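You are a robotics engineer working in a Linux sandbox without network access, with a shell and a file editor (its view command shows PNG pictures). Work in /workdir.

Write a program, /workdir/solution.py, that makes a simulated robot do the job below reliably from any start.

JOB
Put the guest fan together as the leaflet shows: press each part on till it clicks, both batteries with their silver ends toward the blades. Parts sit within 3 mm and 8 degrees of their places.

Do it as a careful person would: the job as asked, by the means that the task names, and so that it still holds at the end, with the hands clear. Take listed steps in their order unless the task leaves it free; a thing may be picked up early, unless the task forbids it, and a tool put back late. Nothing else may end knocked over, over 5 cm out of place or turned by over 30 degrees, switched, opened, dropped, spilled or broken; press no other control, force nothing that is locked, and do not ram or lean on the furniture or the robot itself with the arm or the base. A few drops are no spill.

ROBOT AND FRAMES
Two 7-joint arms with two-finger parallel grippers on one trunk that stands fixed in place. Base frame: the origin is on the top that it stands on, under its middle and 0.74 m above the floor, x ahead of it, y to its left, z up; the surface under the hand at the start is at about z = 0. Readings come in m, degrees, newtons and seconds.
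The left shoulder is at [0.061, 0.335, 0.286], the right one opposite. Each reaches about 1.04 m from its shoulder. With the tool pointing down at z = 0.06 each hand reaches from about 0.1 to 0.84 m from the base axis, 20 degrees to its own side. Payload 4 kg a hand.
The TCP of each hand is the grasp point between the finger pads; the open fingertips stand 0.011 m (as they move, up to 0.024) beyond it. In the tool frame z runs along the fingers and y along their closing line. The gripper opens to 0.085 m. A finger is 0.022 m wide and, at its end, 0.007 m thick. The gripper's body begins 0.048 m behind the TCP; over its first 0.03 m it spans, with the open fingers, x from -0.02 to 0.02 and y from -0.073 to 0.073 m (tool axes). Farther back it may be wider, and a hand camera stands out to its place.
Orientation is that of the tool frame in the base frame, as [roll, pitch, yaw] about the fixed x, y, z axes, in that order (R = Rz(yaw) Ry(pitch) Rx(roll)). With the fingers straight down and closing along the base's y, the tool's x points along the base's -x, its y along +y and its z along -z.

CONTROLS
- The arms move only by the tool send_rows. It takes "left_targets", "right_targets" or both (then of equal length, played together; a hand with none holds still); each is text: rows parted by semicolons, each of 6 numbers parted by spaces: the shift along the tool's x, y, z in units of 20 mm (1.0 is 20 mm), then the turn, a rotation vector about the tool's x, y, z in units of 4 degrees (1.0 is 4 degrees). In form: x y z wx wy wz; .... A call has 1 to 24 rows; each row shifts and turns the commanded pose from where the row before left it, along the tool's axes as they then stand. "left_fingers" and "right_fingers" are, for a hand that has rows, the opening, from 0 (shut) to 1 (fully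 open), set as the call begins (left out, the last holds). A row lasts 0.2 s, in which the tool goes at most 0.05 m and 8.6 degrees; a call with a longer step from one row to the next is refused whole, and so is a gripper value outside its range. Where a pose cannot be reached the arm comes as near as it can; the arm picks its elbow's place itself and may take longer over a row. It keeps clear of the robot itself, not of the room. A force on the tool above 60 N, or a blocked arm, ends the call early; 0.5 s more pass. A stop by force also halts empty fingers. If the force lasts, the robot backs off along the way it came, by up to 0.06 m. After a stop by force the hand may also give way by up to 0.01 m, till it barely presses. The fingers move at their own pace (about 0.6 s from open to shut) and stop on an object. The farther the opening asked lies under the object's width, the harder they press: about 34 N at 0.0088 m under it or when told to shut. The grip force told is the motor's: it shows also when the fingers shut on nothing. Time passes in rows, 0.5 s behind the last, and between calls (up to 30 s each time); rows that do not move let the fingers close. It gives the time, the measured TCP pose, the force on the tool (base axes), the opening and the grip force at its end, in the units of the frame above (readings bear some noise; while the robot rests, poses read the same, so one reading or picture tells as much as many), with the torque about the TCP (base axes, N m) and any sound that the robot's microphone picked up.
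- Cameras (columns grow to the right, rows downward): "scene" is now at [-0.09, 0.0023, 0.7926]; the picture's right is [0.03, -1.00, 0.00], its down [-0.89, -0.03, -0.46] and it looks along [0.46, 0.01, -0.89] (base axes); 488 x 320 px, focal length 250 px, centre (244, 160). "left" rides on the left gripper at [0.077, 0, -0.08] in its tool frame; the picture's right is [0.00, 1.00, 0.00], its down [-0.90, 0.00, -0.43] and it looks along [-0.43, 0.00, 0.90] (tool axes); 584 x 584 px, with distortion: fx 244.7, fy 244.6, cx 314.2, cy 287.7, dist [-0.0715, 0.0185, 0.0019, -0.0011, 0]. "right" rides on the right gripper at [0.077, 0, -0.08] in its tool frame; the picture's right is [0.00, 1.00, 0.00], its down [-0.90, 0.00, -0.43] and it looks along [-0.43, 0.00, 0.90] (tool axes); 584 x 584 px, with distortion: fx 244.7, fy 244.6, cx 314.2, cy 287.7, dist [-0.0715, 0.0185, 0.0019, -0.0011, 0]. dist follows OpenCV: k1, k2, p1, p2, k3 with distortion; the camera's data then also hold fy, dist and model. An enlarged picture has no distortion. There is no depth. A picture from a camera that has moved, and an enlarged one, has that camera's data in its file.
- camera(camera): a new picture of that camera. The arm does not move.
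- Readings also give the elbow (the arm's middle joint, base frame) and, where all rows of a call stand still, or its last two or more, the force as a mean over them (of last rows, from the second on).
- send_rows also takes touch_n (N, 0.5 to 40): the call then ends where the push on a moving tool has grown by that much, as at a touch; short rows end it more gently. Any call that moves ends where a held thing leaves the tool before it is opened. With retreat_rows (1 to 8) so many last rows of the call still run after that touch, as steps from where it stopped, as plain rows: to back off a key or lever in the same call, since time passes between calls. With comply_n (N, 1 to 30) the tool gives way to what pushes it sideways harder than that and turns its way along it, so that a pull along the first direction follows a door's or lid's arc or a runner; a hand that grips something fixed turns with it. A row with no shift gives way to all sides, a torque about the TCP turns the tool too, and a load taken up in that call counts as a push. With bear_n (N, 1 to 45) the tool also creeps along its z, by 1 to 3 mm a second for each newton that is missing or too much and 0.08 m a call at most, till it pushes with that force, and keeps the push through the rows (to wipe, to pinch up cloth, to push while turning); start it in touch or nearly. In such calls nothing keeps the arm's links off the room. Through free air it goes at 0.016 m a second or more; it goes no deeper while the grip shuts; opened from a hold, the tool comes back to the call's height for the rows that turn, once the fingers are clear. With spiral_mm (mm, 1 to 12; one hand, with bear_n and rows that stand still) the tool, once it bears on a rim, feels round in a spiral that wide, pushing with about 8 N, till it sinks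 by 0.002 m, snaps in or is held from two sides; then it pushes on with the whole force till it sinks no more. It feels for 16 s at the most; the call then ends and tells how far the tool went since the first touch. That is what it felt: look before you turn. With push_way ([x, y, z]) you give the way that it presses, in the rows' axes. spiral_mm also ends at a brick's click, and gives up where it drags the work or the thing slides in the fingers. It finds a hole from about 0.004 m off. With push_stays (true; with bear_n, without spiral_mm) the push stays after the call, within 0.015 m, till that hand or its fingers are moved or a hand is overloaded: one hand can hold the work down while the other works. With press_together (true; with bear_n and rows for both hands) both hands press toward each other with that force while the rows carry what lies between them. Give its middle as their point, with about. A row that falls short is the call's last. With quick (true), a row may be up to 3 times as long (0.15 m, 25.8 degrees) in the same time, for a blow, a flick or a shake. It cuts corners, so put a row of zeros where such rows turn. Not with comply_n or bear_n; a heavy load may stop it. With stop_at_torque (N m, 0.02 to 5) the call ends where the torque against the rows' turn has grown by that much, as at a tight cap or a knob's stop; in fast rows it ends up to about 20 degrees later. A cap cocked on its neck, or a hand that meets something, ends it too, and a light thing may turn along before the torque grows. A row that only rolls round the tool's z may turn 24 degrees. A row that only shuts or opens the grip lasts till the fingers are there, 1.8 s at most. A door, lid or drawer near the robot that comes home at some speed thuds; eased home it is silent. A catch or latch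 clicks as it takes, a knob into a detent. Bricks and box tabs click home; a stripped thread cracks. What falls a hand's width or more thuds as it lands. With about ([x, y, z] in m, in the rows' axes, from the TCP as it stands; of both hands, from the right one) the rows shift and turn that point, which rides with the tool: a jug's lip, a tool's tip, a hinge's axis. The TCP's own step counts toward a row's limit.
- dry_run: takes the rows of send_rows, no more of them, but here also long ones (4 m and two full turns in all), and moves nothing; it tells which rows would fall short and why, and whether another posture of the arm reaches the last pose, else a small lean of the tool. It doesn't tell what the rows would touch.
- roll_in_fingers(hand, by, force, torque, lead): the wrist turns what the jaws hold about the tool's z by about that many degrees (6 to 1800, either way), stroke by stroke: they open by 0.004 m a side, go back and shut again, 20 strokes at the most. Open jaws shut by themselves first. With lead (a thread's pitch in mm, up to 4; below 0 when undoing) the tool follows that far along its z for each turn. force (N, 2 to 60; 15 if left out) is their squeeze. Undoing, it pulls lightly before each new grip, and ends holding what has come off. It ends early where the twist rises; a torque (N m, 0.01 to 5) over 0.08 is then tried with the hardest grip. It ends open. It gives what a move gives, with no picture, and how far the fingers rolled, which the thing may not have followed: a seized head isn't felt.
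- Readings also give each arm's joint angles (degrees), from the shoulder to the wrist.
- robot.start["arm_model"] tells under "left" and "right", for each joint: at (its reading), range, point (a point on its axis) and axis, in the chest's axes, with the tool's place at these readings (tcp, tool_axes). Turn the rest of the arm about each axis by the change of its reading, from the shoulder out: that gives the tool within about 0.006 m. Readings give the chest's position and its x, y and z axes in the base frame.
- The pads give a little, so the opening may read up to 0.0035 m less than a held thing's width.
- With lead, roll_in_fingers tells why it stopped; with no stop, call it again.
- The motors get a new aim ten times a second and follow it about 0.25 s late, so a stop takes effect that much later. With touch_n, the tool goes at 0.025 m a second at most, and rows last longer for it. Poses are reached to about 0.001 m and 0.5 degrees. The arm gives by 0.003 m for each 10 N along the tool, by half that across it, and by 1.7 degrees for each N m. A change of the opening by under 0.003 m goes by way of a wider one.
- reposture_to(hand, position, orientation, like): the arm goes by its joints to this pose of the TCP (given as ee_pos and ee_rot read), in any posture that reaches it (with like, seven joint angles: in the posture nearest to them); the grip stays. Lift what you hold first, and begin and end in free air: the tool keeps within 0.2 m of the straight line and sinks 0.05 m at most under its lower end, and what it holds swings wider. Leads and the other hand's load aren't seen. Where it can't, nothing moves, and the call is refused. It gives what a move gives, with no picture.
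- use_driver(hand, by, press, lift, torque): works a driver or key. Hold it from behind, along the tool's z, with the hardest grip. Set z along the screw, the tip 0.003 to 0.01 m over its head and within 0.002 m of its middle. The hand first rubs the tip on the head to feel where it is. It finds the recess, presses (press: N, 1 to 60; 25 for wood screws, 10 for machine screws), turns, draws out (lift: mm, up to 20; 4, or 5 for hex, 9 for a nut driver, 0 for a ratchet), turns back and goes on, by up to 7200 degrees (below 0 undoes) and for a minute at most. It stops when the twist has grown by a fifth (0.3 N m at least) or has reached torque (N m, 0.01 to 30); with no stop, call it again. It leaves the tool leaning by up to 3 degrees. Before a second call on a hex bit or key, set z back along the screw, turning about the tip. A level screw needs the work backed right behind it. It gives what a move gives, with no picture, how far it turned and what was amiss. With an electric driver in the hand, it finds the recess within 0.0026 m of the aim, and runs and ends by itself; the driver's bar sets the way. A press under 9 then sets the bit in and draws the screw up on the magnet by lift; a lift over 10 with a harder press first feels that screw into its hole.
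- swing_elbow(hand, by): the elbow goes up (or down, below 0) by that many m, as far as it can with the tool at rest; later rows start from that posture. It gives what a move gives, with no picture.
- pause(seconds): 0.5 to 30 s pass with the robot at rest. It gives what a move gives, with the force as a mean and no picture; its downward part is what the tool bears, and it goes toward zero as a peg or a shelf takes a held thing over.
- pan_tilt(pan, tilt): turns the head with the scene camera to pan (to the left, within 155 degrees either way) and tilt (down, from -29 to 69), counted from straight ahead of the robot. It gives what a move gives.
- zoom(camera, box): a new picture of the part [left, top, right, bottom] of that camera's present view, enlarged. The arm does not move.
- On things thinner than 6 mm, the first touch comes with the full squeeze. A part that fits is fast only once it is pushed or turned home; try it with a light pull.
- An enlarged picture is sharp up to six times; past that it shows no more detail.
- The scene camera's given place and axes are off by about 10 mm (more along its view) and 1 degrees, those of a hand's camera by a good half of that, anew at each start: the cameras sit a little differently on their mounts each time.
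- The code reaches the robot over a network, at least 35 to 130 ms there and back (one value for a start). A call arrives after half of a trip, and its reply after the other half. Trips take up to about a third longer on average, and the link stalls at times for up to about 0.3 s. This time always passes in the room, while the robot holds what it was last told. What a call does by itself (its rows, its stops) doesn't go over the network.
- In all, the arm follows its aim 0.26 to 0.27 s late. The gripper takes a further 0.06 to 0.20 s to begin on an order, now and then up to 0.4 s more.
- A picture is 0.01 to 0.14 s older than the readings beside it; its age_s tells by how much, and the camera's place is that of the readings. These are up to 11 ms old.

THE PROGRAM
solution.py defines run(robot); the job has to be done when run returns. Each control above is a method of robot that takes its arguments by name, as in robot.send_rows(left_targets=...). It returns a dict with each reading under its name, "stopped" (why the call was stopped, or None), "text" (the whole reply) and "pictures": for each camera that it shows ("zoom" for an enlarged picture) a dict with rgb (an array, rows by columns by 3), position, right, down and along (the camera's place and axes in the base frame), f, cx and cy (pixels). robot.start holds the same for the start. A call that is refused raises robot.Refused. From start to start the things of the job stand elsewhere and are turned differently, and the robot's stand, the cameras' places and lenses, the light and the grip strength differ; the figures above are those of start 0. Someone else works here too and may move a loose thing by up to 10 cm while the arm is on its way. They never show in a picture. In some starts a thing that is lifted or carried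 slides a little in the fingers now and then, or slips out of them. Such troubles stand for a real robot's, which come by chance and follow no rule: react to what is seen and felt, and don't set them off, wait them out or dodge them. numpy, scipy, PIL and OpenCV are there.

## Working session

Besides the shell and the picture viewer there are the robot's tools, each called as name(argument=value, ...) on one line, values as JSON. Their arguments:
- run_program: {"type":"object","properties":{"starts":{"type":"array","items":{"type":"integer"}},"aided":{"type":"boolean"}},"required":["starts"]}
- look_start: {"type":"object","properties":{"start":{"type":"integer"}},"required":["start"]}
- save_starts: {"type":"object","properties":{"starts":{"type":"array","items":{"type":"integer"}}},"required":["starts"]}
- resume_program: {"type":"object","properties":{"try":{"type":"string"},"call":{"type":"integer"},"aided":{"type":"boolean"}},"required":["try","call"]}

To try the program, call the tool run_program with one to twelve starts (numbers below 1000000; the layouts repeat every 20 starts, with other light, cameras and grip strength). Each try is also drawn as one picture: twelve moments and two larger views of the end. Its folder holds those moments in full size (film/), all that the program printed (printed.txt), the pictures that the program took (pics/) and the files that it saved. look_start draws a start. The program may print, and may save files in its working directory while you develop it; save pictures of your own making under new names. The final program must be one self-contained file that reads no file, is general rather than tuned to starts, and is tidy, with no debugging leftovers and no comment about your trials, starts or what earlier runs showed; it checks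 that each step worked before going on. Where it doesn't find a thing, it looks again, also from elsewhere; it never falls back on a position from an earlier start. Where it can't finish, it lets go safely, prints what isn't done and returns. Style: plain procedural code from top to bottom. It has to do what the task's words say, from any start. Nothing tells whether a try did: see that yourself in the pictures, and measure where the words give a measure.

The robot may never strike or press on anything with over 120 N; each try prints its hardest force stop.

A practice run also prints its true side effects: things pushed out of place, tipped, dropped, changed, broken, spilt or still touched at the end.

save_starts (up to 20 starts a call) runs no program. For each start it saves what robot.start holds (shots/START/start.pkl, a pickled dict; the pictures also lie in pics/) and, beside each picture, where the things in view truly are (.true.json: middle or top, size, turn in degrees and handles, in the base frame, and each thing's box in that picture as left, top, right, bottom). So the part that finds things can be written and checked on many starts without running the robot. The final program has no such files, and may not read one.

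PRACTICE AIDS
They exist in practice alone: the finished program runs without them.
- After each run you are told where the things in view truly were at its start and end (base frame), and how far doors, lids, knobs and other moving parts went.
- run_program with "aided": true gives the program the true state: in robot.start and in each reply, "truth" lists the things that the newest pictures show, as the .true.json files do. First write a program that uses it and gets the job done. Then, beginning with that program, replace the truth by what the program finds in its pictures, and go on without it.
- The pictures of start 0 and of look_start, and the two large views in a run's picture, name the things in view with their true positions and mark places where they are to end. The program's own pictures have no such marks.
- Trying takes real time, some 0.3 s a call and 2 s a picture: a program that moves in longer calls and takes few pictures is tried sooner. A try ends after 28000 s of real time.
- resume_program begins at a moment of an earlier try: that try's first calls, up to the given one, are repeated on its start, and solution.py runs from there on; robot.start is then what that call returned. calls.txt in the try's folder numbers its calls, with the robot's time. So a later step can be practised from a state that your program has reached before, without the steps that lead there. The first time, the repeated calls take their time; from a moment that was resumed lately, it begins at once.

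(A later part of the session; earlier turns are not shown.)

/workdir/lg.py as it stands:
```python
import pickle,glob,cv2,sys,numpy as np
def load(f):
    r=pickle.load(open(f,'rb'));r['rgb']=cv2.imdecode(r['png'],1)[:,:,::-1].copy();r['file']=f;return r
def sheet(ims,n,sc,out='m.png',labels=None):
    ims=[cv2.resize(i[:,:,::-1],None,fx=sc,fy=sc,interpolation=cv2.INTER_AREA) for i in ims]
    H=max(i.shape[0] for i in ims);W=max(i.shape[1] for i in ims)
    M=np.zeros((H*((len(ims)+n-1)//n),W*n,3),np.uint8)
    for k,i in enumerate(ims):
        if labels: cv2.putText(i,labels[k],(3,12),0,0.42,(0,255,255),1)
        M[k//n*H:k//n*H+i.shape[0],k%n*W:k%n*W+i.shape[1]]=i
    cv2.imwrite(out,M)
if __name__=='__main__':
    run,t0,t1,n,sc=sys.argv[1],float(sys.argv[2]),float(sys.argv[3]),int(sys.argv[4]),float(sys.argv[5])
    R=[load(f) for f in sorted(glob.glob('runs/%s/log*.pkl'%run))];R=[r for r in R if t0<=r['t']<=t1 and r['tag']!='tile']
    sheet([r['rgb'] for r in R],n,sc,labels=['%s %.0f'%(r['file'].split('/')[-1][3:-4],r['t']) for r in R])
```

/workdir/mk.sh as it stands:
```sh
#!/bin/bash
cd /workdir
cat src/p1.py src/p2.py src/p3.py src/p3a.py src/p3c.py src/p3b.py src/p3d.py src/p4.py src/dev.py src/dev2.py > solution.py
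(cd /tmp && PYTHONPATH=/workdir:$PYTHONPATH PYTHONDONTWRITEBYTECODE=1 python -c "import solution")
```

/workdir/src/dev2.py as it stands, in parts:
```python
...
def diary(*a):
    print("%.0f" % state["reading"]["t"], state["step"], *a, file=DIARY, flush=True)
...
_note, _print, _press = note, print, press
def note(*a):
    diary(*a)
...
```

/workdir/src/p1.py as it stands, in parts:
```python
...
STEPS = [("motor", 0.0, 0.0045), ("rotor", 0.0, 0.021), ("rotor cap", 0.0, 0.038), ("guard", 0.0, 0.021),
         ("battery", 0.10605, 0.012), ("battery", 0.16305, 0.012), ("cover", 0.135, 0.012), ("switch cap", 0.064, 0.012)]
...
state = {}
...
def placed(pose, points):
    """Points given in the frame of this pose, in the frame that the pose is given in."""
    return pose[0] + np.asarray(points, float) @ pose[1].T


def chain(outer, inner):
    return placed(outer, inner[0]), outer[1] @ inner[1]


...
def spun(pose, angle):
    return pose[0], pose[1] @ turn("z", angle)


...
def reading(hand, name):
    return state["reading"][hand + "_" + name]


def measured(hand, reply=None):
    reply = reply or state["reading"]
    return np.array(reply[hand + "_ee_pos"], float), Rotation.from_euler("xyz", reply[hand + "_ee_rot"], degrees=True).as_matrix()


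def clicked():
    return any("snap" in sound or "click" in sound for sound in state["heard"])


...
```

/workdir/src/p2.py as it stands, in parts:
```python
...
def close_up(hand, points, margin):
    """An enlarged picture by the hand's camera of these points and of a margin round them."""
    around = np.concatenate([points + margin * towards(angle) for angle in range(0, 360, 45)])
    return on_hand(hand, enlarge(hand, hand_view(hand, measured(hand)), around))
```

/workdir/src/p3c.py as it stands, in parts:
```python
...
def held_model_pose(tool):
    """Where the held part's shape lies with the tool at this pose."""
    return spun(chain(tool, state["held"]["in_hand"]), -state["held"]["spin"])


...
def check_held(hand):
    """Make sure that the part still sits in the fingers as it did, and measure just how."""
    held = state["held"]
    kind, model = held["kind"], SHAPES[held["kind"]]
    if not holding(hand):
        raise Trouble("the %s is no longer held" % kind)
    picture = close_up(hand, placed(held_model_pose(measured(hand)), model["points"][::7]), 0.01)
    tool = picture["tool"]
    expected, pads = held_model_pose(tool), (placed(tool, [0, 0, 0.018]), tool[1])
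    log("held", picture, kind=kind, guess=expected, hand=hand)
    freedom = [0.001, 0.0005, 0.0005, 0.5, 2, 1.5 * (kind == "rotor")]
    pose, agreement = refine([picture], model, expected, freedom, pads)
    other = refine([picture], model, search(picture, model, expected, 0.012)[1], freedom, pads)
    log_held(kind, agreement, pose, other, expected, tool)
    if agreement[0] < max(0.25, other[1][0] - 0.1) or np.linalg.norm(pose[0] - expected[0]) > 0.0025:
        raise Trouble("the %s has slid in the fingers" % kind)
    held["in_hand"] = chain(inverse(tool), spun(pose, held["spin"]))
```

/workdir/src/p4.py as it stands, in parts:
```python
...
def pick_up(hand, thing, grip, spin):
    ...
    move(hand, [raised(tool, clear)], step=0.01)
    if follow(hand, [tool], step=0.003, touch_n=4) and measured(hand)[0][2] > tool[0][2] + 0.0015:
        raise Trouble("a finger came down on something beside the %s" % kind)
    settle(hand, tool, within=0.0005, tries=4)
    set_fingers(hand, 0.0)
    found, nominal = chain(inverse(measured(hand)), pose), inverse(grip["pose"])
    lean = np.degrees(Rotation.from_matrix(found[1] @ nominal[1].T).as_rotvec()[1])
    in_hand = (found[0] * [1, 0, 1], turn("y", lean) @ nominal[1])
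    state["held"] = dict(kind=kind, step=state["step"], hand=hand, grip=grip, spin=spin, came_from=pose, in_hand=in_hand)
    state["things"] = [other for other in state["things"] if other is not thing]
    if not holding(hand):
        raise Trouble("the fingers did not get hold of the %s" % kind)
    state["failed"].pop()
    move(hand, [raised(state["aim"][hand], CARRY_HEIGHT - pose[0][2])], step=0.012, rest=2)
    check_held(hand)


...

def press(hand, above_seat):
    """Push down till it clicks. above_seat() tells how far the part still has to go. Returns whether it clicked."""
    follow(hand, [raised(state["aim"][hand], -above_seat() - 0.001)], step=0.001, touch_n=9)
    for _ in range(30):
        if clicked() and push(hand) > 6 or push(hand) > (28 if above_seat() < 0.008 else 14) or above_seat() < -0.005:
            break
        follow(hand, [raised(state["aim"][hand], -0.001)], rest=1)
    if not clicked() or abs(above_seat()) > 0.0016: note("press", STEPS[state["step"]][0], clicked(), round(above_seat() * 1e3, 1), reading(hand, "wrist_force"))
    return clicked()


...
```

View /workdir/runs/025_start80/film.png

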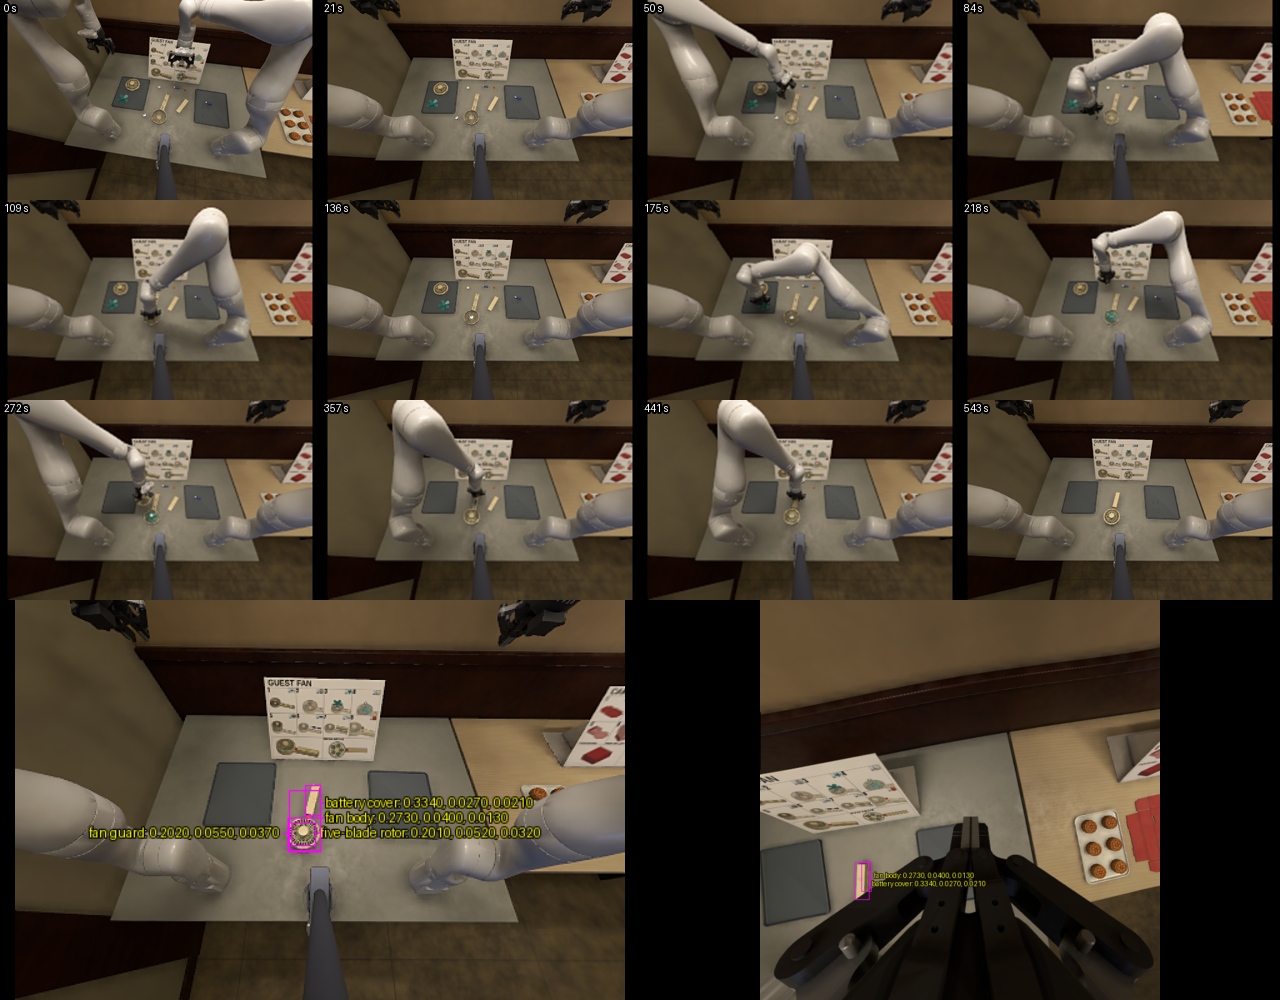

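```bash
cd /workdir && python - <<'E'
s=open('/workdir/src/p3c.py').read()
s=s.replace('''    picture = close_up(hand, placed(held_model_pose(measured(hand)), model["points"][::7]), 0.01)
    tool = picture["tool"]
    expected, pads = held_model_pose(tool), (placed(tool, [0, 0, 0.018]), tool[1])
''','''    picture = close_up(hand, placed(held_model_pose(measured(hand)), model["points"][::7]), 0.01)
    tool = picture["tool"]
    expected, pads = spun(chain(tool, held["as_gripped"]), -held["spin"]), (placed(tool, [0, 0, 0.018]), tool[1])
''').replace("freedom = [0.001, 0.0005, 0.0005, 0.5, 2,","freedom = [0.001, 0.001, 0.0005, 0.5, 2,")
open('/workdir/src/p3c.py','w').write(s)
s=open('/workdir/src/p4.py').read()
s=s.replace("came_from=pose, in_hand=in_hand)","came_from=pose, in_hand=in_hand, as_gripped=in_hand)")
s=s.replace('''    for _ in range(30):
        if clicked()''','''    for _ in range(30):
        trace(hand, above_seat())
        if clicked()''')
s=s.replace('''    if not clicked() or abs(above_seat()) > 0.0016: note("press", STEPS[state["step"]][0], clicked(), round(above_seat() * 1e3, 1), reading(hand, "wrist_force"))
''','')
open('/workdir/src/p4.py','w').write(s)
s=open('/workdir/src/dev2.py').read()
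s=s[:s.index("def press(")]+'''TRACE = []
def trace(hand, h):
    f = state["body"][1].T @ reading(hand, "wrist_force")
    TRACE.append("%.1f:%.0f,%.0f,%.0f%s" % (h * 1e3, *f, "*" * clicked()))
def press(hand, above_seat):
    TRACE.clear(); r = _press(hand, above_seat); diary("pressed", r, hand, " ".join(TRACE)); return r
np.set_printoptions(suppress=True)
'''
open('/workdir/src/dev2.py','w').write(s)
E
./mk.sh
```

```text
(no output)
```

run_program(starts=[81,83,84,86,88,90], aided=true)

```text
start 81: the program ran to its end; ended at 749 s after 500 calls; force stops 0; side effects: none; picture: runs/026_start81/film.png
truly, at the start (base frame, m): fan body middle [0.326, 0.059, 0.013], turned -2.0 degrees; fan motor middle [0.209, -0.11, 0.015], turned -151.0 degrees; five-blade rotor middle [0.284, 0.239, 0.016], turned 116.0 degrees; rotor cap middle [0.254, -0.045, 0.006], turned 21.0 degrees; fan guard middle [0.396, 0.313, 0.021], turned -75.0 degrees; blue battery middle [0.314, -0.156, 0.007], turned -122.0 degrees; blue battery middle [0.341, -0.332, 0.012], turned -8.0 degrees; battery cover middle [0.427, -0.345, 0.014], turned 109.0 degrees; switch cap middle [0.198, -0.211, 0.006], turned 142.0 degrees; guest fan leaflet middle [0.645, -0.131, 0.133], turned -87.0 degrees; fan head tray middle [0.336, 0.286, 0.006], turned -75.0 degrees; fan handle tray middle [0.371, -0.325, 0.006], turned -90.0 degrees
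truly, at the end (base frame, m): fan body middle [0.33, 0.06, 0.013], turned -1.0 degrees; fan motor middle [0.257, 0.061, 0.019], turned -167.0 degrees; five-blade rotor middle [0.255, 0.064, 0.032], turned 118.0 degrees; rotor cap middle [0.257, 0.061, 0.044], turned -9.0 degrees; fan guard middle [0.257, 0.061, 0.037], turned -137.0 degrees; blue battery middle [0.363, 0.059, 0.019], turned -1.0 degrees; battery cover middle [0.392, 0.059, 0.021], turned 179.0 degrees; switch cap middle [0.321, 0.06, 0.018], turned 151.0 degrees
166/2 Trying again: the fingers did not get hold of the rotor cap
352/5 Trying again: the battery has slid in the fingers
509/7 Trying again: the switch cap has slid in the fingers
572/7 Trying again: the switch cap has slid in the fingers
749/8 The fan is put together.

start 83: the program ran to its end; ended at 690 s after 470 calls; force stops 0; side effects: none; picture: runs/026_start83/film.png
truly, at the start (base frame, m): fan body middle [0.401, -0.129, 0.013], turned -114.0 degrees; fan motor middle [0.17, 0.012, 0.015], turned 4.0 degrees; five-blade rotor middle [0.266, 0.195, 0.016], turned 100.0 degrees; rotor cap middle [0.275, -0.031, 0.006], turned 95.0 degrees; fan guard middle [0.397, 0.252, 0.021], turned -160.0 degrees; blue battery middle [0.315, -0.509, 0.012], turned -19.0 degrees; blue battery middle [0.151, -0.186, 0.007], turned 11.0 degrees; battery cover middle [0.199, -0.336, 0.009], turned -92.0 degrees; switch cap middle [0.271, -0.198, 0.006], turned -141.0 degrees; guest fan leaflet middle [0.654, -0.138, 0.133], turned -90.0 degrees; fan handle tray middle [0.371, -0.425, 0.006], turned -90.0 degrees; fan head tray middle [0.347, 0.195, 0.006], turned -80.0 degrees
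truly, at the end (base frame, m): fan body middle [0.402, -0.13, 0.013], turned -113.0 degrees; fan motor middle [0.43, -0.063, 0.019], turned 57.0 degrees; five-blade rotor middle [0.427, -0.062, 0.032], turned 155.0 degrees; rotor cap middle [0.43, -0.063, 0.044], turned 163.0 degrees; fan guard middle [0.43, -0.063, 0.037], turned -96.0 degrees; blue battery middle [0.389, -0.161, 0.019], turned -113.0 degrees; battery cover middle [0.378, -0.187, 0.021], turned -113.0 degrees; switch cap middle [0.405, -0.122, 0.018], turned -136.0 degrees
312/5 Trying again: the battery has slid in the fingers
432/6 Trying again: the cover has slid in the fingers
539/7 Trying again: the switch cap has slid in the fingers
627/7 Trying again: stopped in row 8 (left hand): the arm was blocked (upper arm on something outside); the commanded pose is now the measured one
690/8 The fan is put together.

start 84: the program ran to its end; ended at 639 s after 445 calls; force stops 0; side effects: none; picture: runs/026_start84/film.png
truly, at the start (base frame, m): fan body middle [0.44, -0.006, 0.013], turned -102.0 degrees; fan motor middle [0.261, 0.164, 0.02], turned -45.0 degrees; five-blade rotor middle [0.295, 0.308, 0.016], turned -84.0 degrees; rotor cap middle [0.184, -0.016, 0.006], turned -57.0 degrees; fan guard middle [0.451, 0.232, 0.021], turned -103.0 degrees; blue battery middle [0.196, -0.076, 0.007], turned -95.0 degrees; blue battery middle [0.351, -0.374, 0.012], turned 33.0 degrees; battery cover middle [0.323, -0.268, 0.014], turned 178.0 degrees; switch cap middle [0.334, -0.22, 0.011], turned -51.0 degrees; guest fan leaflet middle [0.653, -0.045, 0.133], turned -89.0 degrees; fan handle tray middle [0.346, -0.328, 0.006], turned -87.0 degrees; fan head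 tray middle [0.366, 0.278, 0.006], turned -84.0 degrees
truly, at the end (base frame, m): fan body middle [0.44, 0.002, 0.013], turned -101.0 degrees; fan motor middle [0.454, 0.073, 0.02], turned -23.0 degrees; five-blade rotor middle [0.457, 0.071, 0.033], turned -34.0 degrees; fan guard middle [0.454, 0.073, 0.037], turned -38.0 degrees; battery cover middle [0.428, -0.059, 0.021], turned -101.0 degrees; switch cap middle [0.442, 0.01, 0.018], turned -76.0 degrees
400/7 Trying again: the left hand does not get to its place
449/7 Trying again: a finger came down on something beside the switch cap
639/8 The fan is put together.

start 86: the program ran to its end; ended at 1268 s after 842 calls; force stops 0; side effects: none; picture: runs/026_start86/film.png
truly, at the start (base frame, m): fan body middle [0.377, -0.026, 0.013], turned 89.0 degrees; fan motor middle [0.185, -0.027, 0.015], turned 124.0 degrees; five-blade rotor middle [0.274, 0.251, 0.016], turned 145.0 degrees; rotor cap middle [0.513, 0.005, 0.006], turned -174.0 degrees; fan guard middle [0.422, 0.287, 0.021], turned -89.0 degrees; blue battery middle [0.486, -0.081, 0.007], turned -46.0 degrees; blue battery middle [0.297, -0.073, 0.007], turned -90.0 degrees; battery cover middle [0.455, -0.289, 0.014], turned -85.0 degrees; switch cap middle [0.202, -0.24, 0.006], turned -44.0 degrees; guest fan leaflet middle [0.648, -0.096, 0.133], turned -90.0 degrees; fan head tray middle [0.357, 0.275, 0.006], turned -89.0 degrees; fan handle tray middle [0.376, -0.333, 0.006], turned -91.0 degrees
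truly, at the end (base frame, m): fan body middle [0.379, -0.031, 0.013], turned 88.0 degrees; fan motor middle [0.376, -0.103, 0.019], turned 92.0 degrees; five-blade rotor middle [0.375, -0.1, 0.032], turned 112.0 degrees; rotor cap middle [0.376, -0.103, 0.044], turned 139.0 degrees; fan guard middle [0.376, -0.103, 0.037], turned -105.0 degrees; blue battery middle [0.381, 0.003, 0.019], turned 88.0 degrees; blue battery middle [0.383, 0.06, 0.019], turned 88.0 degrees; battery cover middle [0.382, 0.031, 0.021], turned -92.0 degrees; switch cap middle [0.379, -0.039, 0.018], turned -66.0 degrees
265/4 Trying again: the battery has slid in the fingers
394/5 Trying again: the battery has slid in the fingers
451/5 Trying again: the battery has slid in the fingers
512/5 Trying again: the battery has slid in the fingers
572/5 Trying again: the battery has slid in the fingers
631/5 Trying again: the battery has slid in the fingers
692/5 Trying again: the battery has slid in the fingers
750/5 Trying again: the battery has slid in the fingers
810/5 Trying again: the battery has slid in the fingers
979/7 Trying again: the switch cap has slid in the fingers
1046/7 Trying again: the switch cap has slid in the fingers
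1100/7 Trying again: the switch cap has slid in the fingers
1191/7 Trying again: stopped in row 9 (left hand): the arm was blocked (upper arm on something outside); the commanded pose is now the measured one
1268/8 The fan is put together.

start 88: the program ran to its end; ended at 543 s after 365 calls; force stops 0; side effects: none; picture: runs/026_start88/film.png
truly, at the start (base frame, m): fan body middle [0.347, -0.019, 0.013], turned -84.0 degrees; fan motor middle [0.45, -0.015, 0.015], turned -168.0 degrees; five-blade rotor middle [0.244, 0.331, 0.016], turned -23.0 degrees; rotor cap middle [0.165, -0.136, 0.006], turned -135.0 degrees; fan guard middle [0.378, 0.287, 0.021], turned -179.0 degrees; blue battery middle [0.329, -0.252, 0.012], turned 179.0 degrees; blue battery middle [0.24, -0.12, 0.007], turned -122.0 degrees; battery cover middle [0.456, -0.339, 0.014], turned 105.0 degrees; switch cap middle [0.407, -0.345, 0.011], turned 125.0 degrees; fan handle tray middle [0.34, -0.331, 0.006], turned -77.0 degrees; fan head tray middle [0.33, 0.289, 0.006], turned -95.0 degrees; guest fan leaflet middle [0.644, 0.022, 0.133], turned -85.0 degrees
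truly, at the end (base frame, m): fan body middle [0.345, -0.011, 0.013], turned -83.0 degrees; fan motor middle [0.336, 0.061, 0.019], turned -42.0 degrees; five-blade rotor middle [0.339, 0.062, 0.032], turned 10.0 degrees; rotor cap middle [0.336, 0.061, 0.044], turned -114.0 degrees; fan guard middle [0.336, 0.061, 0.037], turned 142.0 degrees; blue battery middle [0.356, -0.1, 0.019], turned -83.0 degrees; blue battery middle [0.349, -0.044, 0.019], turned -83.0 degrees; battery cover middle [0.353, -0.072, 0.021], turned -83.0 degrees; switch cap middle [0.344, -0.002, 0.019], turned -60.0 degrees
301/5 Trying again: the battery is not where it was
543/8 The fan is put together.

start 90: the program ran to its end; ended at 715 s after 488 calls; force stops 0; side effects: none; picture: runs/026_start90/film.png
truly, at the start (base frame, m): fan body middle [0.293, 0.057, 0.013], turned -165.0 degrees; fan motor middle [0.476, 0.21, 0.015], turned -89.0 degrees; five-blade rotor middle [0.291, 0.393, 0.016], turned 117.0 degrees; rotor cap middle [0.328, 0.228, 0.006], turned -154.0 degrees; fan guard middle [0.424, 0.405, 0.021], turned -86.0 degrees; blue battery middle [0.247, -0.078, 0.007], turned -6.0 degrees; blue battery middle [0.47, -0.141, 0.012], turned -2.0 degrees; battery cover middle [0.424, -0.257, 0.014], turned 0.0 degrees; switch cap middle [0.386, -0.332, 0.011], turned 157.0 degrees; fan head tray middle [0.36, 0.39, 0.006], turned -86.0 degrees; fan handle tray middle [0.371, -0.225, 0.006], turned -90.0 degrees; guest fan leaflet middle [0.668, 0.07, 0.133], turned -89.0 degrees
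truly, at the end (base frame, m): fan body middle [0.291, 0.059, 0.013], turned -165.0 degrees; fan motor middle [0.361, 0.078, 0.019], turned -75.0 degrees; five-blade rotor middle [0.358, 0.078, 0.032], turned 175.0 degrees; rotor cap middle [0.361, 0.078, 0.044], turned -140.0 degrees; fan guard middle [0.361, 0.077, 0.037], turned -27.0 degrees; blue battery middle [0.259, 0.05, 0.019], turned -165.0 degrees; battery cover middle [0.231, 0.042, 0.021], turned 15.0 degrees; switch cap middle [0.299, 0.061, 0.018], turned -160.0 degrees
149/1 Trying again: stopped in row 9 (left hand): the held thing left the tool; the commanded pose is now the measured one
430/6 Trying again: the cover has slid in the fingers
604/7 Trying again: stopped in row 4 (left hand): the held thing left the tool; the commanded pose is now the measured one
714/8 The fan is put together.
```

```bash
cd /workdir && for s in 81 83 84 86 88 90; do echo == $s; grep -B2 "Trying again" runs/026_start$s/diary.txt | grep -v "^--" | grep -v "found\|survey" | cut -c1-150; grep "ELBOW\|heard\|plan\|relay" runs/026_start$s/diary.txt | cut -c1-120; done
```

```text
== 81
158 2 fit rotor cap [0.85] [253.9 -44.5   0. ] yaw0.3 tilt0.0 T[ 0.1 -0.5 -0. ] yaw21 tilt0
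160 2 fit rotor cap [0.57 0.66] [256.  -44.9   5. ] yaw0.3 tilt0.0 T[-2.  -0.1 -5. ] yaw21 tilt0
166 2 Trying again: the fingers did not get hold of the rotor cap
346 5 fit body [0.73] [254.7  61.5   0. ] yaw-1.9 tilt0.0 T[-0.1  0.1 -0. ] yaw-0 tilt0
352 5 held battery 0.65 [-1.1  0.4 -0.1 -0.9] other 0.79 [-1.7  0.4  0.2  0.1] T[-0.6  1.3  0.2] yaw-0 tilt2 w13.8
352 5 Trying again: the battery has slid in the fingers
499 7 fit switch cap [0.81 0.76] [ 198.5 -210.7    0. ] yaw0.2 tilt0.0 T[-0.5 -0.3 -0. ] yaw142 tilt0
509 7 held switch cap 0.39 [-0.   0.6 -0.  -0.1] other 0.57 [-1.3  0.2 -0.3 -0.5] T[-2.   0.6 -0. ] yaw142 tilt0 w13.9
509 7 Trying again: the switch cap has slid in the fingers
565 7 fit switch cap [0.86 0.45] [ 198.5 -210.    -0. ] yaw0.4 tilt0.0 T[-0.5  0.   0. ] yaw142 tilt0
572 7 held switch cap 0.34 [-0.4  0.  -0.1 -0.1] other 0.62 [-1.3  0.1 -0.3 -0.5] T[-1.3  0.5 -0.1] yaw141 tilt0 w13.9
572 7 Trying again: the switch cap has slid in the fingers
== 83
302 5 fit battery [0.6  0.66] [ 315.3 -508.7    5. ] yaw-18.6 tilt0.0 T[-0.3 -0.3  0. ] yaw-0 tilt0
312 5 held battery 0.54 [-0.3  0.4  0.1  1.3] other 0.66 [-0.4  0.7  0.3  1.6] T[-0.7  0.8  0.4] yaw-1 tilt3 w14.2
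312 5 Trying again: the battery has slid in the fingers
421 6 fit cover [0.76 0.84] [ 199.  -335.6   -0.2] yaw88.4 tilt0.0 T[ 0.  -0.4  0.2] yaw180 tilt0
432 6 held cover 0.63 [-0.6  0.6 -0.1 -1.3] other 0.78 [1.  0.9 0.3 0.6] T[1.8 0.4 0.9] yaw180 tilt0 w28.8
432 6 Trying again: the cover has slid in the fingers
533 7 fit body [0.69] [430.  -63.4  -0. ] yaw-112.9 tilt0.0 T[0.7 0.6 0. ] yaw-0 tilt0
539 7 held switch cap 0.53 [0.2 0.6 0.1 0.4] other 0.66 [-0.   1.2  0.   0.3] T[0.  0.3 0.6] yaw-141 tilt2 w14.3
539 7 Trying again: the switch cap has slid in the fingers
609 7 held switch cap 0.59 [ 0.3  0.8  0.  -0.3] other 0.67 [0.  1.1 0.  0.2] T[ 0.9 -0.2 -0.1] yaw-141 tilt0 w13.9
620 7 poke 0.2 left [ 0.59 -0.   -0.81]
627 7 Trying again: stopped in row 8 (left hand): the arm was blocked (upper arm on something outside); the commanded pose is now the measured one
398 6 plan cover 13.0 left (0, 25, 0) 0
468 6 plan cover 9.8 left (0, 38, 0) 0
== 84
393 7 fit switch cap [0.94] [ 334.1 -219.1    5. ] yaw-1.3 tilt0.0 T[-0.1 -0.9  0. ] yaw-50 tilt0
395 7 fit switch cap [0.93 0.53] [ 334.1 -219.1    5. ] yaw-1.3 tilt0.0 T[-0.1 -0.9 -0. ] yaw-50 tilt0
400 7 Trying again: the left hand does not get to its place
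444 7 fit switch cap [0.82] [ 334.1 -220.     5. ] yaw-1.4 tilt0.0 T[-0.1 -1.   0. ] yaw-50 tilt0
446 7 fit switch cap [0.76 0.54] [ 334.2 -220.     5. ] yaw-1.4 tilt0.0 T[-0.2 -1.   0. ] yaw-50 tilt0
449 7 Trying again: a finger came down on something beside the switch cap
376 7 plan switch cap 4.2 left (0, 15, 0.006) 90
429 7 plan switch cap 5.2 right (0, -8, -0.0042) 270
477 7 plan switch cap 11.0 right (0, 22, -0.0042) 285
477 7 relay 4.4 right (0, 22, -0.0042, 0.014) 285
== 86
254 4 fit battery [0.64 0.72] [486.9 -82.   -0.1] yaw-45.5 tilt0.0 T[-0.9  1.   0.1] yaw-0 tilt0
265 4 held battery 0.51 [-1.  -0.9 -0.2 -0. ] other 0.66 [-1.8 -0.9  0.1  0.6] T[-2.3 -0.9 -0.3] yaw-0 tilt0 w13.7
265 4 Trying again: the battery has slid in the fingers
384 5 fit battery [0.54 0.7 ] [281.2 -60.6  -0. ] yaw2.1 tilt0.0 T[-0.2  0.6  0. ] yaw-0 tilt0
394 5 held battery 0.47 [-0.6 -0.8 -0.1 -0.3] other 0.63 [-1.2 -1.   0.1  0.6] T[-1.2 -0.9  0.3] yaw-0 tilt2 w13.5
394 5 Trying again: the battery has slid in the fingers
444 5 fit battery [0.56 0.66] [281.1 -61.3  -0.1] yaw1.8 tilt0.0 T[-1.1  0.3  0.1] yaw0 tilt0
451 5 held battery 0.53 [-0.8 -0.8 -0.1 -0.5] other 0.66 [-1.2 -0.8  0.1  0.6] T[-1.6 -1.1  0.6] yaw0 tilt3 w13.9
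451 5 Trying again: the battery has slid in the fingers
502 5 fit battery [0.6  0.68] [281.1 -62.2  -0. ] yaw1.6 tilt0.0 T[-0.1  0.2  0. ] yaw0 tilt0
512 5 held battery 0.52 [-0.6 -0.7 -0.1 -0.8] other 0.66 [-0.9 -0.8  0.   0.4] T[-1.5 -1.4  0.2] yaw-0 tilt1 w13.5
512 5 Trying again: the battery has slid in the fingers
563 5 fit battery [0.55 0.71] [281.9 -62.5  -0. ] yaw2.2 tilt0.0 T[-0.9  0.5  0. ] yaw-0 tilt0
572 5 held battery 0.53 [-0.4 -0.9 -0.1 -0.5] other 0.64 [-0.6 -0.9  0.1  0.8] T[-0.8 -1.4  0.3] yaw-0 tilt2 w14.0
572 5 Trying again: the battery has slid in the fingers
624 5 fit battery [0.55 0.68] [283.  -61.7  -0. ] yaw1.9 tilt0.0 T[-1.   0.7  0. ] yaw0 tilt0
631 5 held battery 0.43 [-0.5 -0.5 -0.1 -0.5] other 0.62 [-1.  -1.  -0.   0.4] T[-1.3 -0.7  0.8] yaw0 tilt2 w13.5
631 5 Trying again: the battery has slid in the fingers
681 5 fit battery [0.57 0.7 ] [284.2 -62.5   0. ] yaw2.1 tilt0.0 T[-1.2  0.5 -0. ] yaw-0 tilt0
692 5 held battery 0.51 [-0.7 -0.8 -0.1 -0.5] other 0.62 [-1.2 -1.   0.1  0.4] T[-2.  -0.5  0.5] yaw-0 tilt4 w14.1
692 5 Trying again: the battery has slid in the fingers
743 5 fit battery [0.58 0.68] [283.4 -62.9   0. ] yaw2.2 tilt0.0 T[-0.4  0.9 -0. ] yaw-0 tilt0
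750 5 held battery 0.52 [-0.3 -0.8 -0.  -0.4] other 0.63 [-0.6 -0.9  0.1  0.8] T[-1.1 -0.8  0.2] yaw-0 tilt2 w13.9
750 5 Trying again: the battery has slid in the fingers
802 5 fit battery [0.62 0.69] [284.  -63.4  -0.1] yaw1.7 tilt0.0 T[-1.   0.4  0.1] yaw0 tilt0
810 5 held battery 0.51 [-0.6 -0.8 -0.1 -0.7] other 0.62 [-0.9 -0.9  0.   0.6] T[-1.6 -1.5  0.7] yaw0 tilt3 w13.9
810 5 Trying again: the battery has slid in the fingers
972 7 fit body [0.65] [ 376.7 -103.3    0. ] yaw87.5 tilt0.0 T[ 1.8  0.3 -0. ] yaw0 tilt0
979 7 held switch cap 0.53 [-1.  -0.6 -0.2 -0.3] other 0.66 [-1.3 -1.2  0.  -0. ] T[-2.4 -0.5 -0.3] yaw-44 tilt0 w14.1
979 7 Trying again: the switch cap has slid in the fingers
1039 7 fit body [0.66] [ 376.4 -103.    -0. ] yaw87.5 tilt0.0 T[ 1.5 -0.   0. ] yaw0 tilt0
1046 7 held switch cap 0.48 [-0.7 -0.5 -0.1 -0.4] other 0.66 [-0.9 -1.1  0.1  0.4] T[-2.1 -0.4  0.7] yaw-43 tilt0 w13.9
1046 7 Trying again: the switch cap has slid in the fingers
1092 7 fit switch cap [0.86 0.51] [ 201.7 -243.3    0. ] yaw-0.6 tilt0.0 T[-0.7  1.3 -0. ] yaw-43 tilt0
1100 7 held switch cap 0.65 [-0.8 -0.6 -0.1 -0.5] other 0.75 [-1.  -1.1  0.1 -0.3] T[-2.3 -1.1  0.9] yaw-43 tilt0 w13.8
1100 7 Trying again: the switch cap has slid in the fingers
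1170 7 held switch cap 0.67 [-1.  -0.9 -0.2  0.2] other 0.68 [-1.2 -0.9 -0.   0.2] T[-2.3  0.1  0.3] yaw-42 tilt0 w14.0
1185 7 poke 0.1 left [-0.78  0.   -0.63]
1191 7 Trying again: stopped in row 9 (left hand): the arm was blocked (upper arm on something outside); the commanded pose is now the measured one
348 5 plan battery 8.4 left (180, 10, -0.002) 0
348 5 relay 0.3 right (-90, 0, 0, 0.051) 0
941 7 plan switch cap 4.3 left (0, -8, -0.0042) 135
== 88
299 5 fit battery [0.7] [ 328.6 -251.     5. ] yaw179.3 tilt0.0 T[ 0.4 -1.   0. ] yaw-0 tilt0
301 5 fit battery [0.26 0.1 ] [ 326.7 -244.1    5. ] yaw179.4 tilt0.0 T[91.3 11.1 -0. ] yaw1 tilt0
301 5 Trying again: the battery is not where it was
377 6 plan cover 6.1 right (0, 0, 0) 0
477 7 ELBOW right [0.3358, -0.617, 0.424] 100
== 90
136 1 fit rotor [0.64 0.65] [292.3 390.3   5. ] yaw44.5 tilt0.0 T[0.1 0.1 0. ] yaw72 tilt0
146 1 held rotor 0.63 [0.5 0.3 0.2 0.2] other 0.62 [ 1.   0.3 -0.3  0.3] T[1.1 0.7 0.7] yaw73 tilt0 w24.1
149 1 Trying again: stopped in row 9 (left hand): the held thing left the tool; the commanded pose is now the measured one
424 6 fit body [0.74] [360.7  78.    0. ] yaw-164.8 tilt0.0 T[-0.3  0.3 -0. ] yaw-0 tilt0
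430 6 held cover 0.31 [0.3 0.2 0.2 0.8] other 0.45 [ 7.8 -1.1 -0.2  0.4] T[ 1.9  0.6 10.4] yaw0 tilt2 w28.5
430 6 Trying again: the cover has slid in the fingers
603 7 held switch cap 0.79 [ 1.   0.3  0.3 -0.1] other 0.80 [ 0.9  0.3  0.5 -0.2] T[ 1.4 -0.4  0.1] yaw155 tilt2 w13.7
604 7 heard: thud
604 7 Trying again: stopped in row 4 (left hand): the held thing left the tool; the commanded pose is now the measured one
212 1 heard: pop
574 7 plan switch cap 8.6 left (0, 22, 0.006) 90
574 7 relay 2.1 left (0, 22, -0.0042, 0.014) 90
604 7 heard: thud
```

```bash
cd /workdir && awk '$1>=136 && $1<=235' runs/026_start90/diary.txt | grep -v "found" | cut -c1-260; awk '$1>=555' runs/026_start90/diary.txt | grep -v "found" | cut -c1-200;  grep -h pressed runs/026_start8[1348]/diary.txt | cut -c1-230
```

```text
136 1 fit rotor [0.64 0.65] [292.3 390.3   5. ] yaw44.5 tilt0.0 T[0.1 0.1 0. ] yaw72 tilt0
146 1 held rotor 0.63 [0.5 0.3 0.2 0.2] other 0.62 [ 1.   0.3 -0.3  0.3] T[1.1 0.7 0.7] yaw73 tilt0 w24.1
149 1 Trying again: stopped in row 9 (left hand): the held thing left the tool; the commanded pose is now the measured one
174 1 fit body [0.85] [363.1  76.2   0. ] yaw-165.4 tilt0.0 T[ 0.1  0.4 -0. ] yaw0 tilt0
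174 1 survey [363.  76.   0.] [('tray', [374, -231, 0]), ('tray', [359, 393, 0]), ('guard', [423, 407, 5]), ('cover', [427, -264, 5]), ('rotor', [289, 167, 0]), ('battery', [246, -79, 0]), ('battery', [474, -145, 5]), ('switch cap', [391, -340, 5]), ('rotor ca
178 1 fit rotor [0.7] [288.9 166.3   0. ] yaw11.3 tilt0.0 T[ 0.8 -0.6 -0. ] yaw145 tilt0
181 1 fit rotor [0.7  0.57] [288.9 166.3   0.1] yaw11.2 tilt0.0 T[ 0.9 -0.5 -0.1] yaw145 tilt0
191 1 held rotor 0.59 [0.7 0.  0.1 0.4] other 0.58 [ 0.6  0.1  0.  -0.9] T[1.  0.7 0. ] yaw145 tilt0 w23.7
194 1 fit body [0.81] [362.8  76.    0. ] yaw-165.5 tilt0.0 T[-0.2  0.3 -0. ] yaw0 tilt0
198 1 held rotor 0.59 [ 0.6  0.1  0.1 -0.7] other 0.61 [ 0.7  0.1  0.  -0.8] T[1.8 1.1 0.4] yaw145 tilt0 w23.7
212 1 heard: pop
212 1 pressed True right 0.1:1,1,3* 0.1:0,1,5* 0.1:1,1,6* -0.0:2,1,9*
221 2 fit rotor cap [0.85] [327.7 228.   -0. ] yaw0.7 tilt0.0 T[ 0.3 -0.   0. ] yaw-155 tilt0
223 2 fit rotor cap [0.8  0.74] [327.6 228.    0.1] yaw0.7 tilt0.0 T[ 0.4  0.  -0.1] yaw-155 tilt0
233 2 held rotor cap 0.81 [0.6 0.1 0.2 0.2] other 0.81 [0.7 0.1 0.  0.3] T[ 1.2 -0.2 -0. ] yaw-156 tilt0 w20.8
568 6 pressed True right 7.8:-0,-1,1 6.6:0,0,0 5.3:-0,-1,-0 5.3:0,0,-0 4.2:-0,-0,0 2.9:0,-0,-0 1.9:0,0,-1 1.3:1,0,1 1.0:0,0,2 -0.1:0,-0,3* -0.1:1,1,5* -0.1:1,1,8*
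574 7 plan switch cap 8.6 left (0, 22, 0.006) 90
574 7 relay 2.1 left (0, 22, -0.0042, 0.014) 90
592 7 fit switch cap [0.87] [ 386.  -331.2    5. ] yaw2.2 tilt0.0 T[ 0.  -0.8  0. ] yaw155 tilt0
594 7 fit switch cap [0.84 0.76] [ 385.9 -331.2    4.9] yaw2.2 tilt0.0 T[ 0.1 -0.8  0.1] yaw155 tilt0
603 7 held switch cap 0.79 [ 1.   0.3  0.3 -0.1] other 0.80 [ 0.9  0.3  0.5 -0.2] T[ 1.4 -0.4  0.1] yaw155 tilt2 w13.7
604 7 heard: thud
604 7 Trying again: stopped in row 4 (left hand): the held thing left the tool; the commanded pose is now the measured one
634 7 fit body [0.78] [361.   78.1  -0. ] yaw-165.0 tilt0.0 T[0.  0.3 0. ] yaw-0 tilt0
634 7 survey [361.  78.  -0.] [('tray', [366, -232, 0]), ('tray', [358, 392, 0]), ('switch cap', [373, -335, 5])]
642 7 fit switch cap [0.9] [ 369.3 -326.3    5. ] yaw0.8 tilt0.0 T[0.7 0.3 0. ] yaw102 tilt0
644 7 fit switch cap [0.89 0.54] [ 369.3 -326.3    4.9] yaw0.8 tilt0.0 T[0.7 0.3 0.1] yaw102 tilt0
650 7 held switch cap 0.84 [-0.1  0.1  0.1 -0.6] other 0.83 [-0.1  0.2  0.2 -0.6] T[ 0.4 -0.8 -0.4] yaw102 tilt1 w14.0
655 7 fit body [0.65] [360.8  78.3  -0. ] yaw-165.1 tilt0.0 T[-0.1  0.5  0. ] yaw0 tilt0
663 7 held switch cap 0.63 [ 0.1  0.2 -0.   0.3] other 0.63 [ 0.1  0.2 -0.   0.3] T[1.3 0.2 0.4] yaw100 tilt0 w14.0
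678 7 poke 1.2 right [ 0.54  0.   -0.84]
684 7 fit body [0.64] [360.5  77.7  -0. ] yaw-165.1 tilt0.0 T[-0.5  0.1  0. ] yaw0 tilt0
704 7 pressed True right 1.3:1,0,2 1.2:-1,0,2 1.1:1,1,4 1.0:0,0,6 0.8:-0,0,8 0.0:-1,-0,7*
714 8 The fan is put together.
112 0 pressed True right -0.1:-1,-1,4* -0.1:-1,-2,5* -0.1:-0,-1,7*
150 1 pressed True right 0.4:1,-0,5* 0.3:0,-0,8*
225 2 pressed True right 5.4:0,-0,-0* 6.2:-0,0,2* 5.0:-0,0,4* 4.9:-1,1,5* 4.9:-0,-1,7*
268 3 pressed True left -0.0:-1,1,5* -0.0:-2,1,8*
312 4 pressed True left 0.6:-1,2,5* -0.2:-1,0,5* -0.3:-2,1,7*
428 5 pressed True right 1.5:0,-1,5* 1.2:0,-1,6* 1.1:-0,-1,7*
473 6 pressed True right 0.3:-1,-0,6* 0.2:-1,-2,8*
714 7 pressed False right 1.1:-0,-0,4 0.9:0,-0,6 0.8:-0,-1,8 0.7:-1,-1,10 0.6:-1,-1,12 0.5:-2,-2,14 0.4:-2,-2,16 0.3:-3,-2,18 0.3:-2,-2,20 0.2:-4,-3,22 0.2:-2,-4,23 0.1:-3,-5,26 0.1:-3,-4,27 -0.0:-5,-5,29
736 7 pressed True right 1.0:-1,-1,4 0.8:-0,-1,7 0.6:-0,-1,8 -0.0:0,0,9*
111 0 pressed True right 0.3:-0,1,2 -0.7:-1,-1,3* -0.7:1,1,6* -0.7:1,1,5* -0.7:0,1,10*
151 1 pressed True right -0.4:1,0,3* -0.5:2,-0,5* -0.6:2,-2,9*
183 2 pressed True right 1.3:0,-1,3 1.1:1,-0,4 1.0:0,0,6 0.9:1,-0,9 0.0:1,-2,9*
228 3 pressed True right 0.6:-1,-0,0 -0.4:1,-0,2* -0.6:2,0,5* -0.6:2,0,5* -0.6:2,-1,7*
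282 4 pressed True left 0.8:-2,-0,5* 0.2:-1,-2,5* 0.2:0,-2,7*
392 5 pressed True right -0.4:-0,-1,5* -0.7:1,-2,6* -0.8:1,-1,9*
511 6 pressed True left 6.7:-0,1,1* 6.7:1,0,3* 6.7:-0,-0,5* 6.7:-1,-1,6* 6.7:-2,-2,8*
678 7 pressed True left 0.9:-0,-1,5 0.7:0,-2,9 0.6:-1,-1,8 0.6:-2,-1,9 -0.2:0,-2,11*
119 0 pressed True right 0.6:1,0,3 0.6:-0,-0,2 -0.4:-0,0,3* -0.4:-0,1,4* -0.4:2,-1,8*
164 1 pressed True right -0.1:0,-0,4* -0.2:2,-1,5* -0.2:2,-1,8*
204 2 pressed True right 1.5:0,1,3 1.3:0,-0,7 1.3:1,-0,9 0.9:1,0,9 0.9:0,0,10 -0.1:2,-1,10*
240 3 pressed True right -0.1:-1,1,2* -0.1:0,-0,5* -0.1:-0,-0,4* -0.1:0,-0,7*
280 4 pressed True right 0.1:2,-1,7*
324 5 pressed True right 0.7:1,-1,5* 0.2:1,-1,6*
371 6 pressed True right 0.7:0,0,0 0.3:1,-1,2 -0.5:-1,0,3* -0.5:1,-1,6* -0.5:1,-0,10*
600 7 pressed False right 1.1:1,1,6 1.0:3,-1,10 1.0:3,-1,11 0.9:3,-1,13 0.9:4,-2,15 0.8:4,-3,16 0.7:4,-3,18 0.7:4,-4,19 0.7:4,-1,19 0.6:5,-4,23 0.2:6,-3,26 0.1:6,-3,26 -0.0:7,-4,28 -0.1:7,-3,29
626 7 pressed True right 0.1:-0,-0,2* -0.0:1,-0,5* -0.1:1,-1,7*
114 0 pressed True right -0.8:0,0,2* -0.9:0,-1,4* -0.9:-1,-1,4* -0.9:2,-2,9*
158 1 pressed True right 0.3:-1,-0,4* 0.3:-0,0,6* 0.3:2,-2,10*
207 2 pressed True left 0.8:-1,-2,8 0.0:-1,-0,10*
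246 3 pressed True left -0.3:-1,-0,3* -0.3:-1,1,5* -0.3:-1,-0,8*
289 4 pressed True left 1.2:-1,0,5* 0.2:-1,-0,5* 0.1:-2,-0,8*
371 5 pressed True right 1.0:0,-2,5* -0.3:1,1,4* -0.3:0,1,5* -0.5:1,-2,9*
428 6 pressed True right 7.6:-0,-0,0 7.7:0,0,3 7.8:1,-1,5 4.5:1,0,-1 3.7:1,0,-1 2.4:-0,0,-1 1.4:0,-2,0 0.0:1,1,0* -0.1:0,-0,3* -0.1:2,-1,7*
506 7 pressed False right 2.2:1,0,-0 2.2:1,-0,3 1.9:1,-0,4 1.6:1,0,4 1.3:1,-0,7 1.1:1,-1,10 1.1:2,-1,13 1.1:2,-0,13 0.9:2,0,18 0.9:2,-3,19 0.8:4,-3,23 0.7:4,-2,25 0.5:3,-2,26 0.5:4,-3,30
532 7 pressed True right 1.3:-1,-1,2* 1.2:1,-2,8*
```

View /workdir/runs/026_start83/film.png

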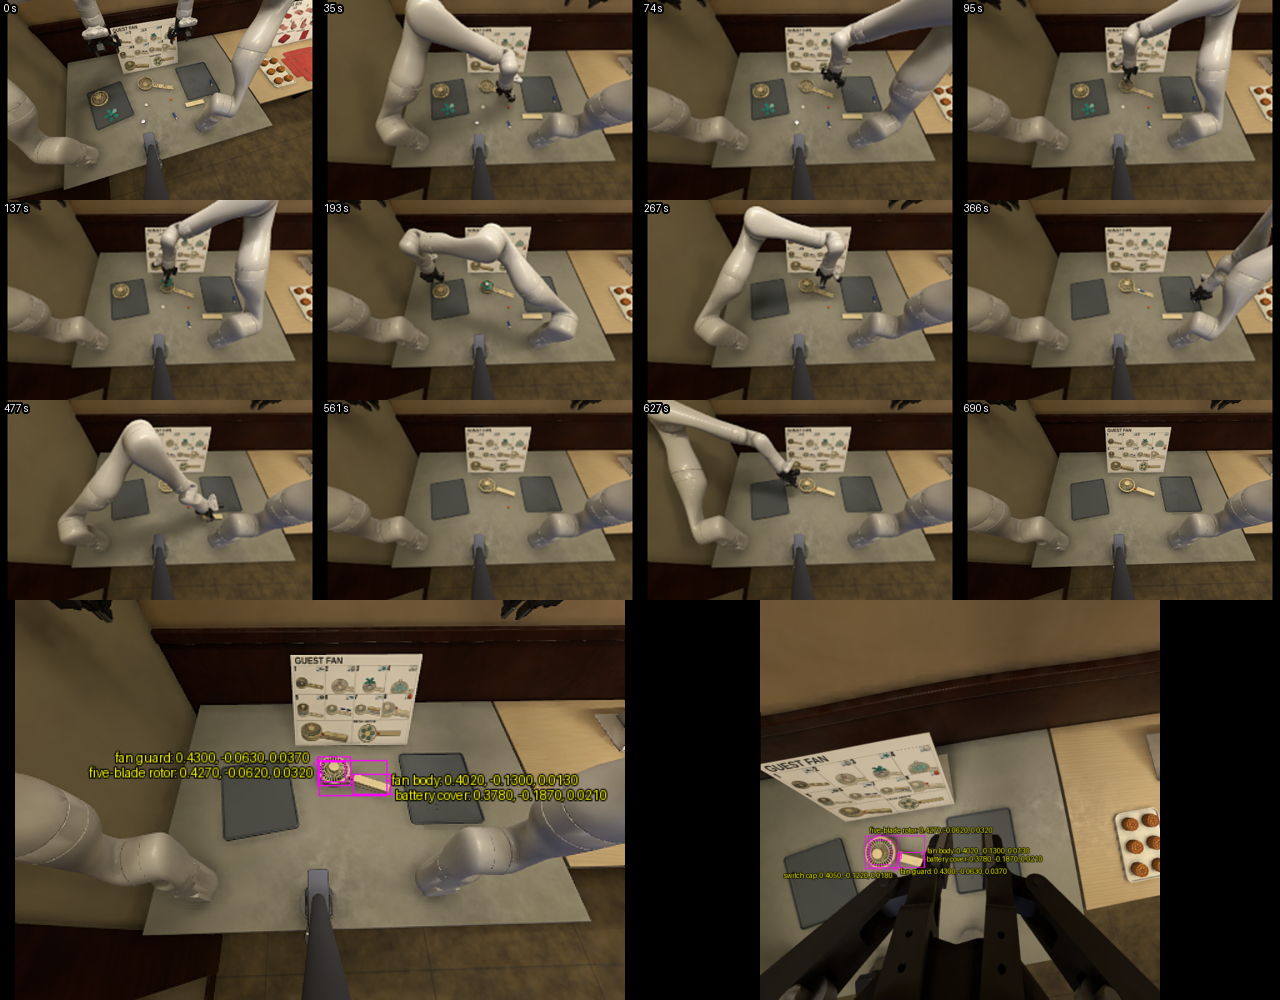

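```bash
cd /workdir && for s in 025_start80 026_start81 026_start83 026_start84 026_start86 026_start88 026_start90; do echo $s; awk '$2==7' runs/$s/diary.txt | grep -A6 "poke" | grep "poke\|pressed\|fit body" | cut -c1-110; done; python - <<'E'
from lg import *
fs=[f for f in sorted(glob.glob('runs/026_start81/log*part.pkl')) if 157<load(f)['t']<161]+[f for f in sorted(glob.glob('runs/026_start84/log*part.pkl')) if 390<load(f)['t']<450]
sheet([load(f)['rgb'] for f in fs],3,.8)
E
```

```text
025_start80
487 7 poke 0.9 right [ 0.5  -0.   -0.87]
507 7 fit body [0.68] [202.5  54.2   0. ] yaw-12.5 tilt0.0 T[-0.6  0.7 -0. ] yaw1 tilt0
530 7 pressed True -0.2 [-0.7, -1.5, 15.2]
026_start81
667 7 poke 0.6 right [ 0.59 -0.   -0.81]
688 7 fit body [0.61] [257.5  61.6  -0. ] yaw-1.4 tilt0.0 T[-1.  -0.4  0. ] yaw0 tilt0
714 7 pressed False right 1.1:-0,-0,4 0.9:0,-0,6 0.8:-0,-1,8 0.7:-1,-1,10 0.6:-1,-1,12 0.5:-2,-2,14 0.4:-2,-2,
722 7 fit body [0.6] [257.5  61.5  -0. ] yaw-1.4 tilt0.0 T[ 0.  -0.2  0. ] yaw0 tilt0
736 7 pressed True right 1.0:-1,-1,4 0.8:-0,-1,7 0.6:-0,-1,8 -0.0:0,0,9*
026_start83
620 7 poke 0.2 left [ 0.59 -0.   -0.81]
654 7 fit body [0.69] [430.3 -63.7  -0. ] yaw-112.7 tilt0.0 T[0.6 0.2 0. ] yaw-0 tilt0
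654 7 poke 1.5 left [ 0.54  0.   -0.84]
664 7 fit body [0.74] [430.7 -62.8  -0. ] yaw-113.3 tilt0.0 T[1.5 0.2 0. ] yaw0 tilt0
678 7 pressed True left 0.9:-0,-1,5 0.7:0,-2,9 0.6:-1,-1,8 0.6:-2,-1,9 -0.2:0,-2,11*
026_start84
564 7 poke 0.1 right [-0.78  0.   -0.63]
570 7 fit body [0.75] [453.4  73.2  -0. ] yaw-101.2 tilt0.0 T[1.  0.6 0. ] yaw0 tilt0
600 7 pressed False right 1.1:1,1,6 1.0:3,-1,10 1.0:3,-1,11 0.9:3,-1,13 0.9:4,-2,15 0.8:4,-3,16 0.7:4,-3,18 0.
608 7 fit body [0.76] [453.6  74.   -0. ] yaw-101.1 tilt0.0 T[1.7 0.6 0. ] yaw0 tilt0
626 7 pressed True right 0.1:-0,-0,2* -0.0:1,-0,5* -0.1:1,-1,7*
026_start86
1185 7 poke 0.1 left [-0.78  0.   -0.63]
1219 7 fit body [0.63] [ 377.2 -103.8   -0. ] yaw87.8 tilt0.0 T[ 0.4 -0.3  0. ] yaw0 tilt0
1219 7 poke 0.5 right [ 0.59 -0.   -0.81]
1237 7 fit body [0.74] [ 376.9 -103.4    0. ] yaw87.9 tilt0.0 T[-0.  -0.6 -0. ] yaw0 tilt0
1255 7 pressed True right 1.5:0,-1,2 1.2:-1,-1,4 0.1:-0,-1,5* -0.0:-3,0,10*
026_start88
471 7 poke 0.1 right [-0.78  0.   -0.63]
477 7 fit body [0.76] [335.2  61.4   0. ] yaw-83.1 tilt0.0 T[ 1.6  0.8 -0. ] yaw0 tilt0
506 7 pressed False right 2.2:1,0,-0 2.2:1,-0,3 1.9:1,-0,4 1.6:1,0,4 1.3:1,-0,7 1.1:1,-1,10 1.1:2,-1,13 1.1:2,
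515 7 fit body [0.75] [335.3  62.8   0. ] yaw-83.1 tilt0.0 T[ 2.   0.7 -0. ] yaw0 tilt0
532 7 pressed True right 1.3:-1,-1,2* 1.2:1,-2,8*
026_start90
678 7 poke 1.2 right [ 0.54  0.   -0.84]
684 7 fit body [0.64] [360.5  77.7  -0. ] yaw-165.1 tilt0.0 T[-0.5  0.1  0. ] yaw0 tilt0
704 7 pressed True right 1.3:1,0,2 1.2:-1,0,2 1.1:1,1,4 1.0:0,0,6 0.8:-0,0,8 0.0:-1,-0,7*
```

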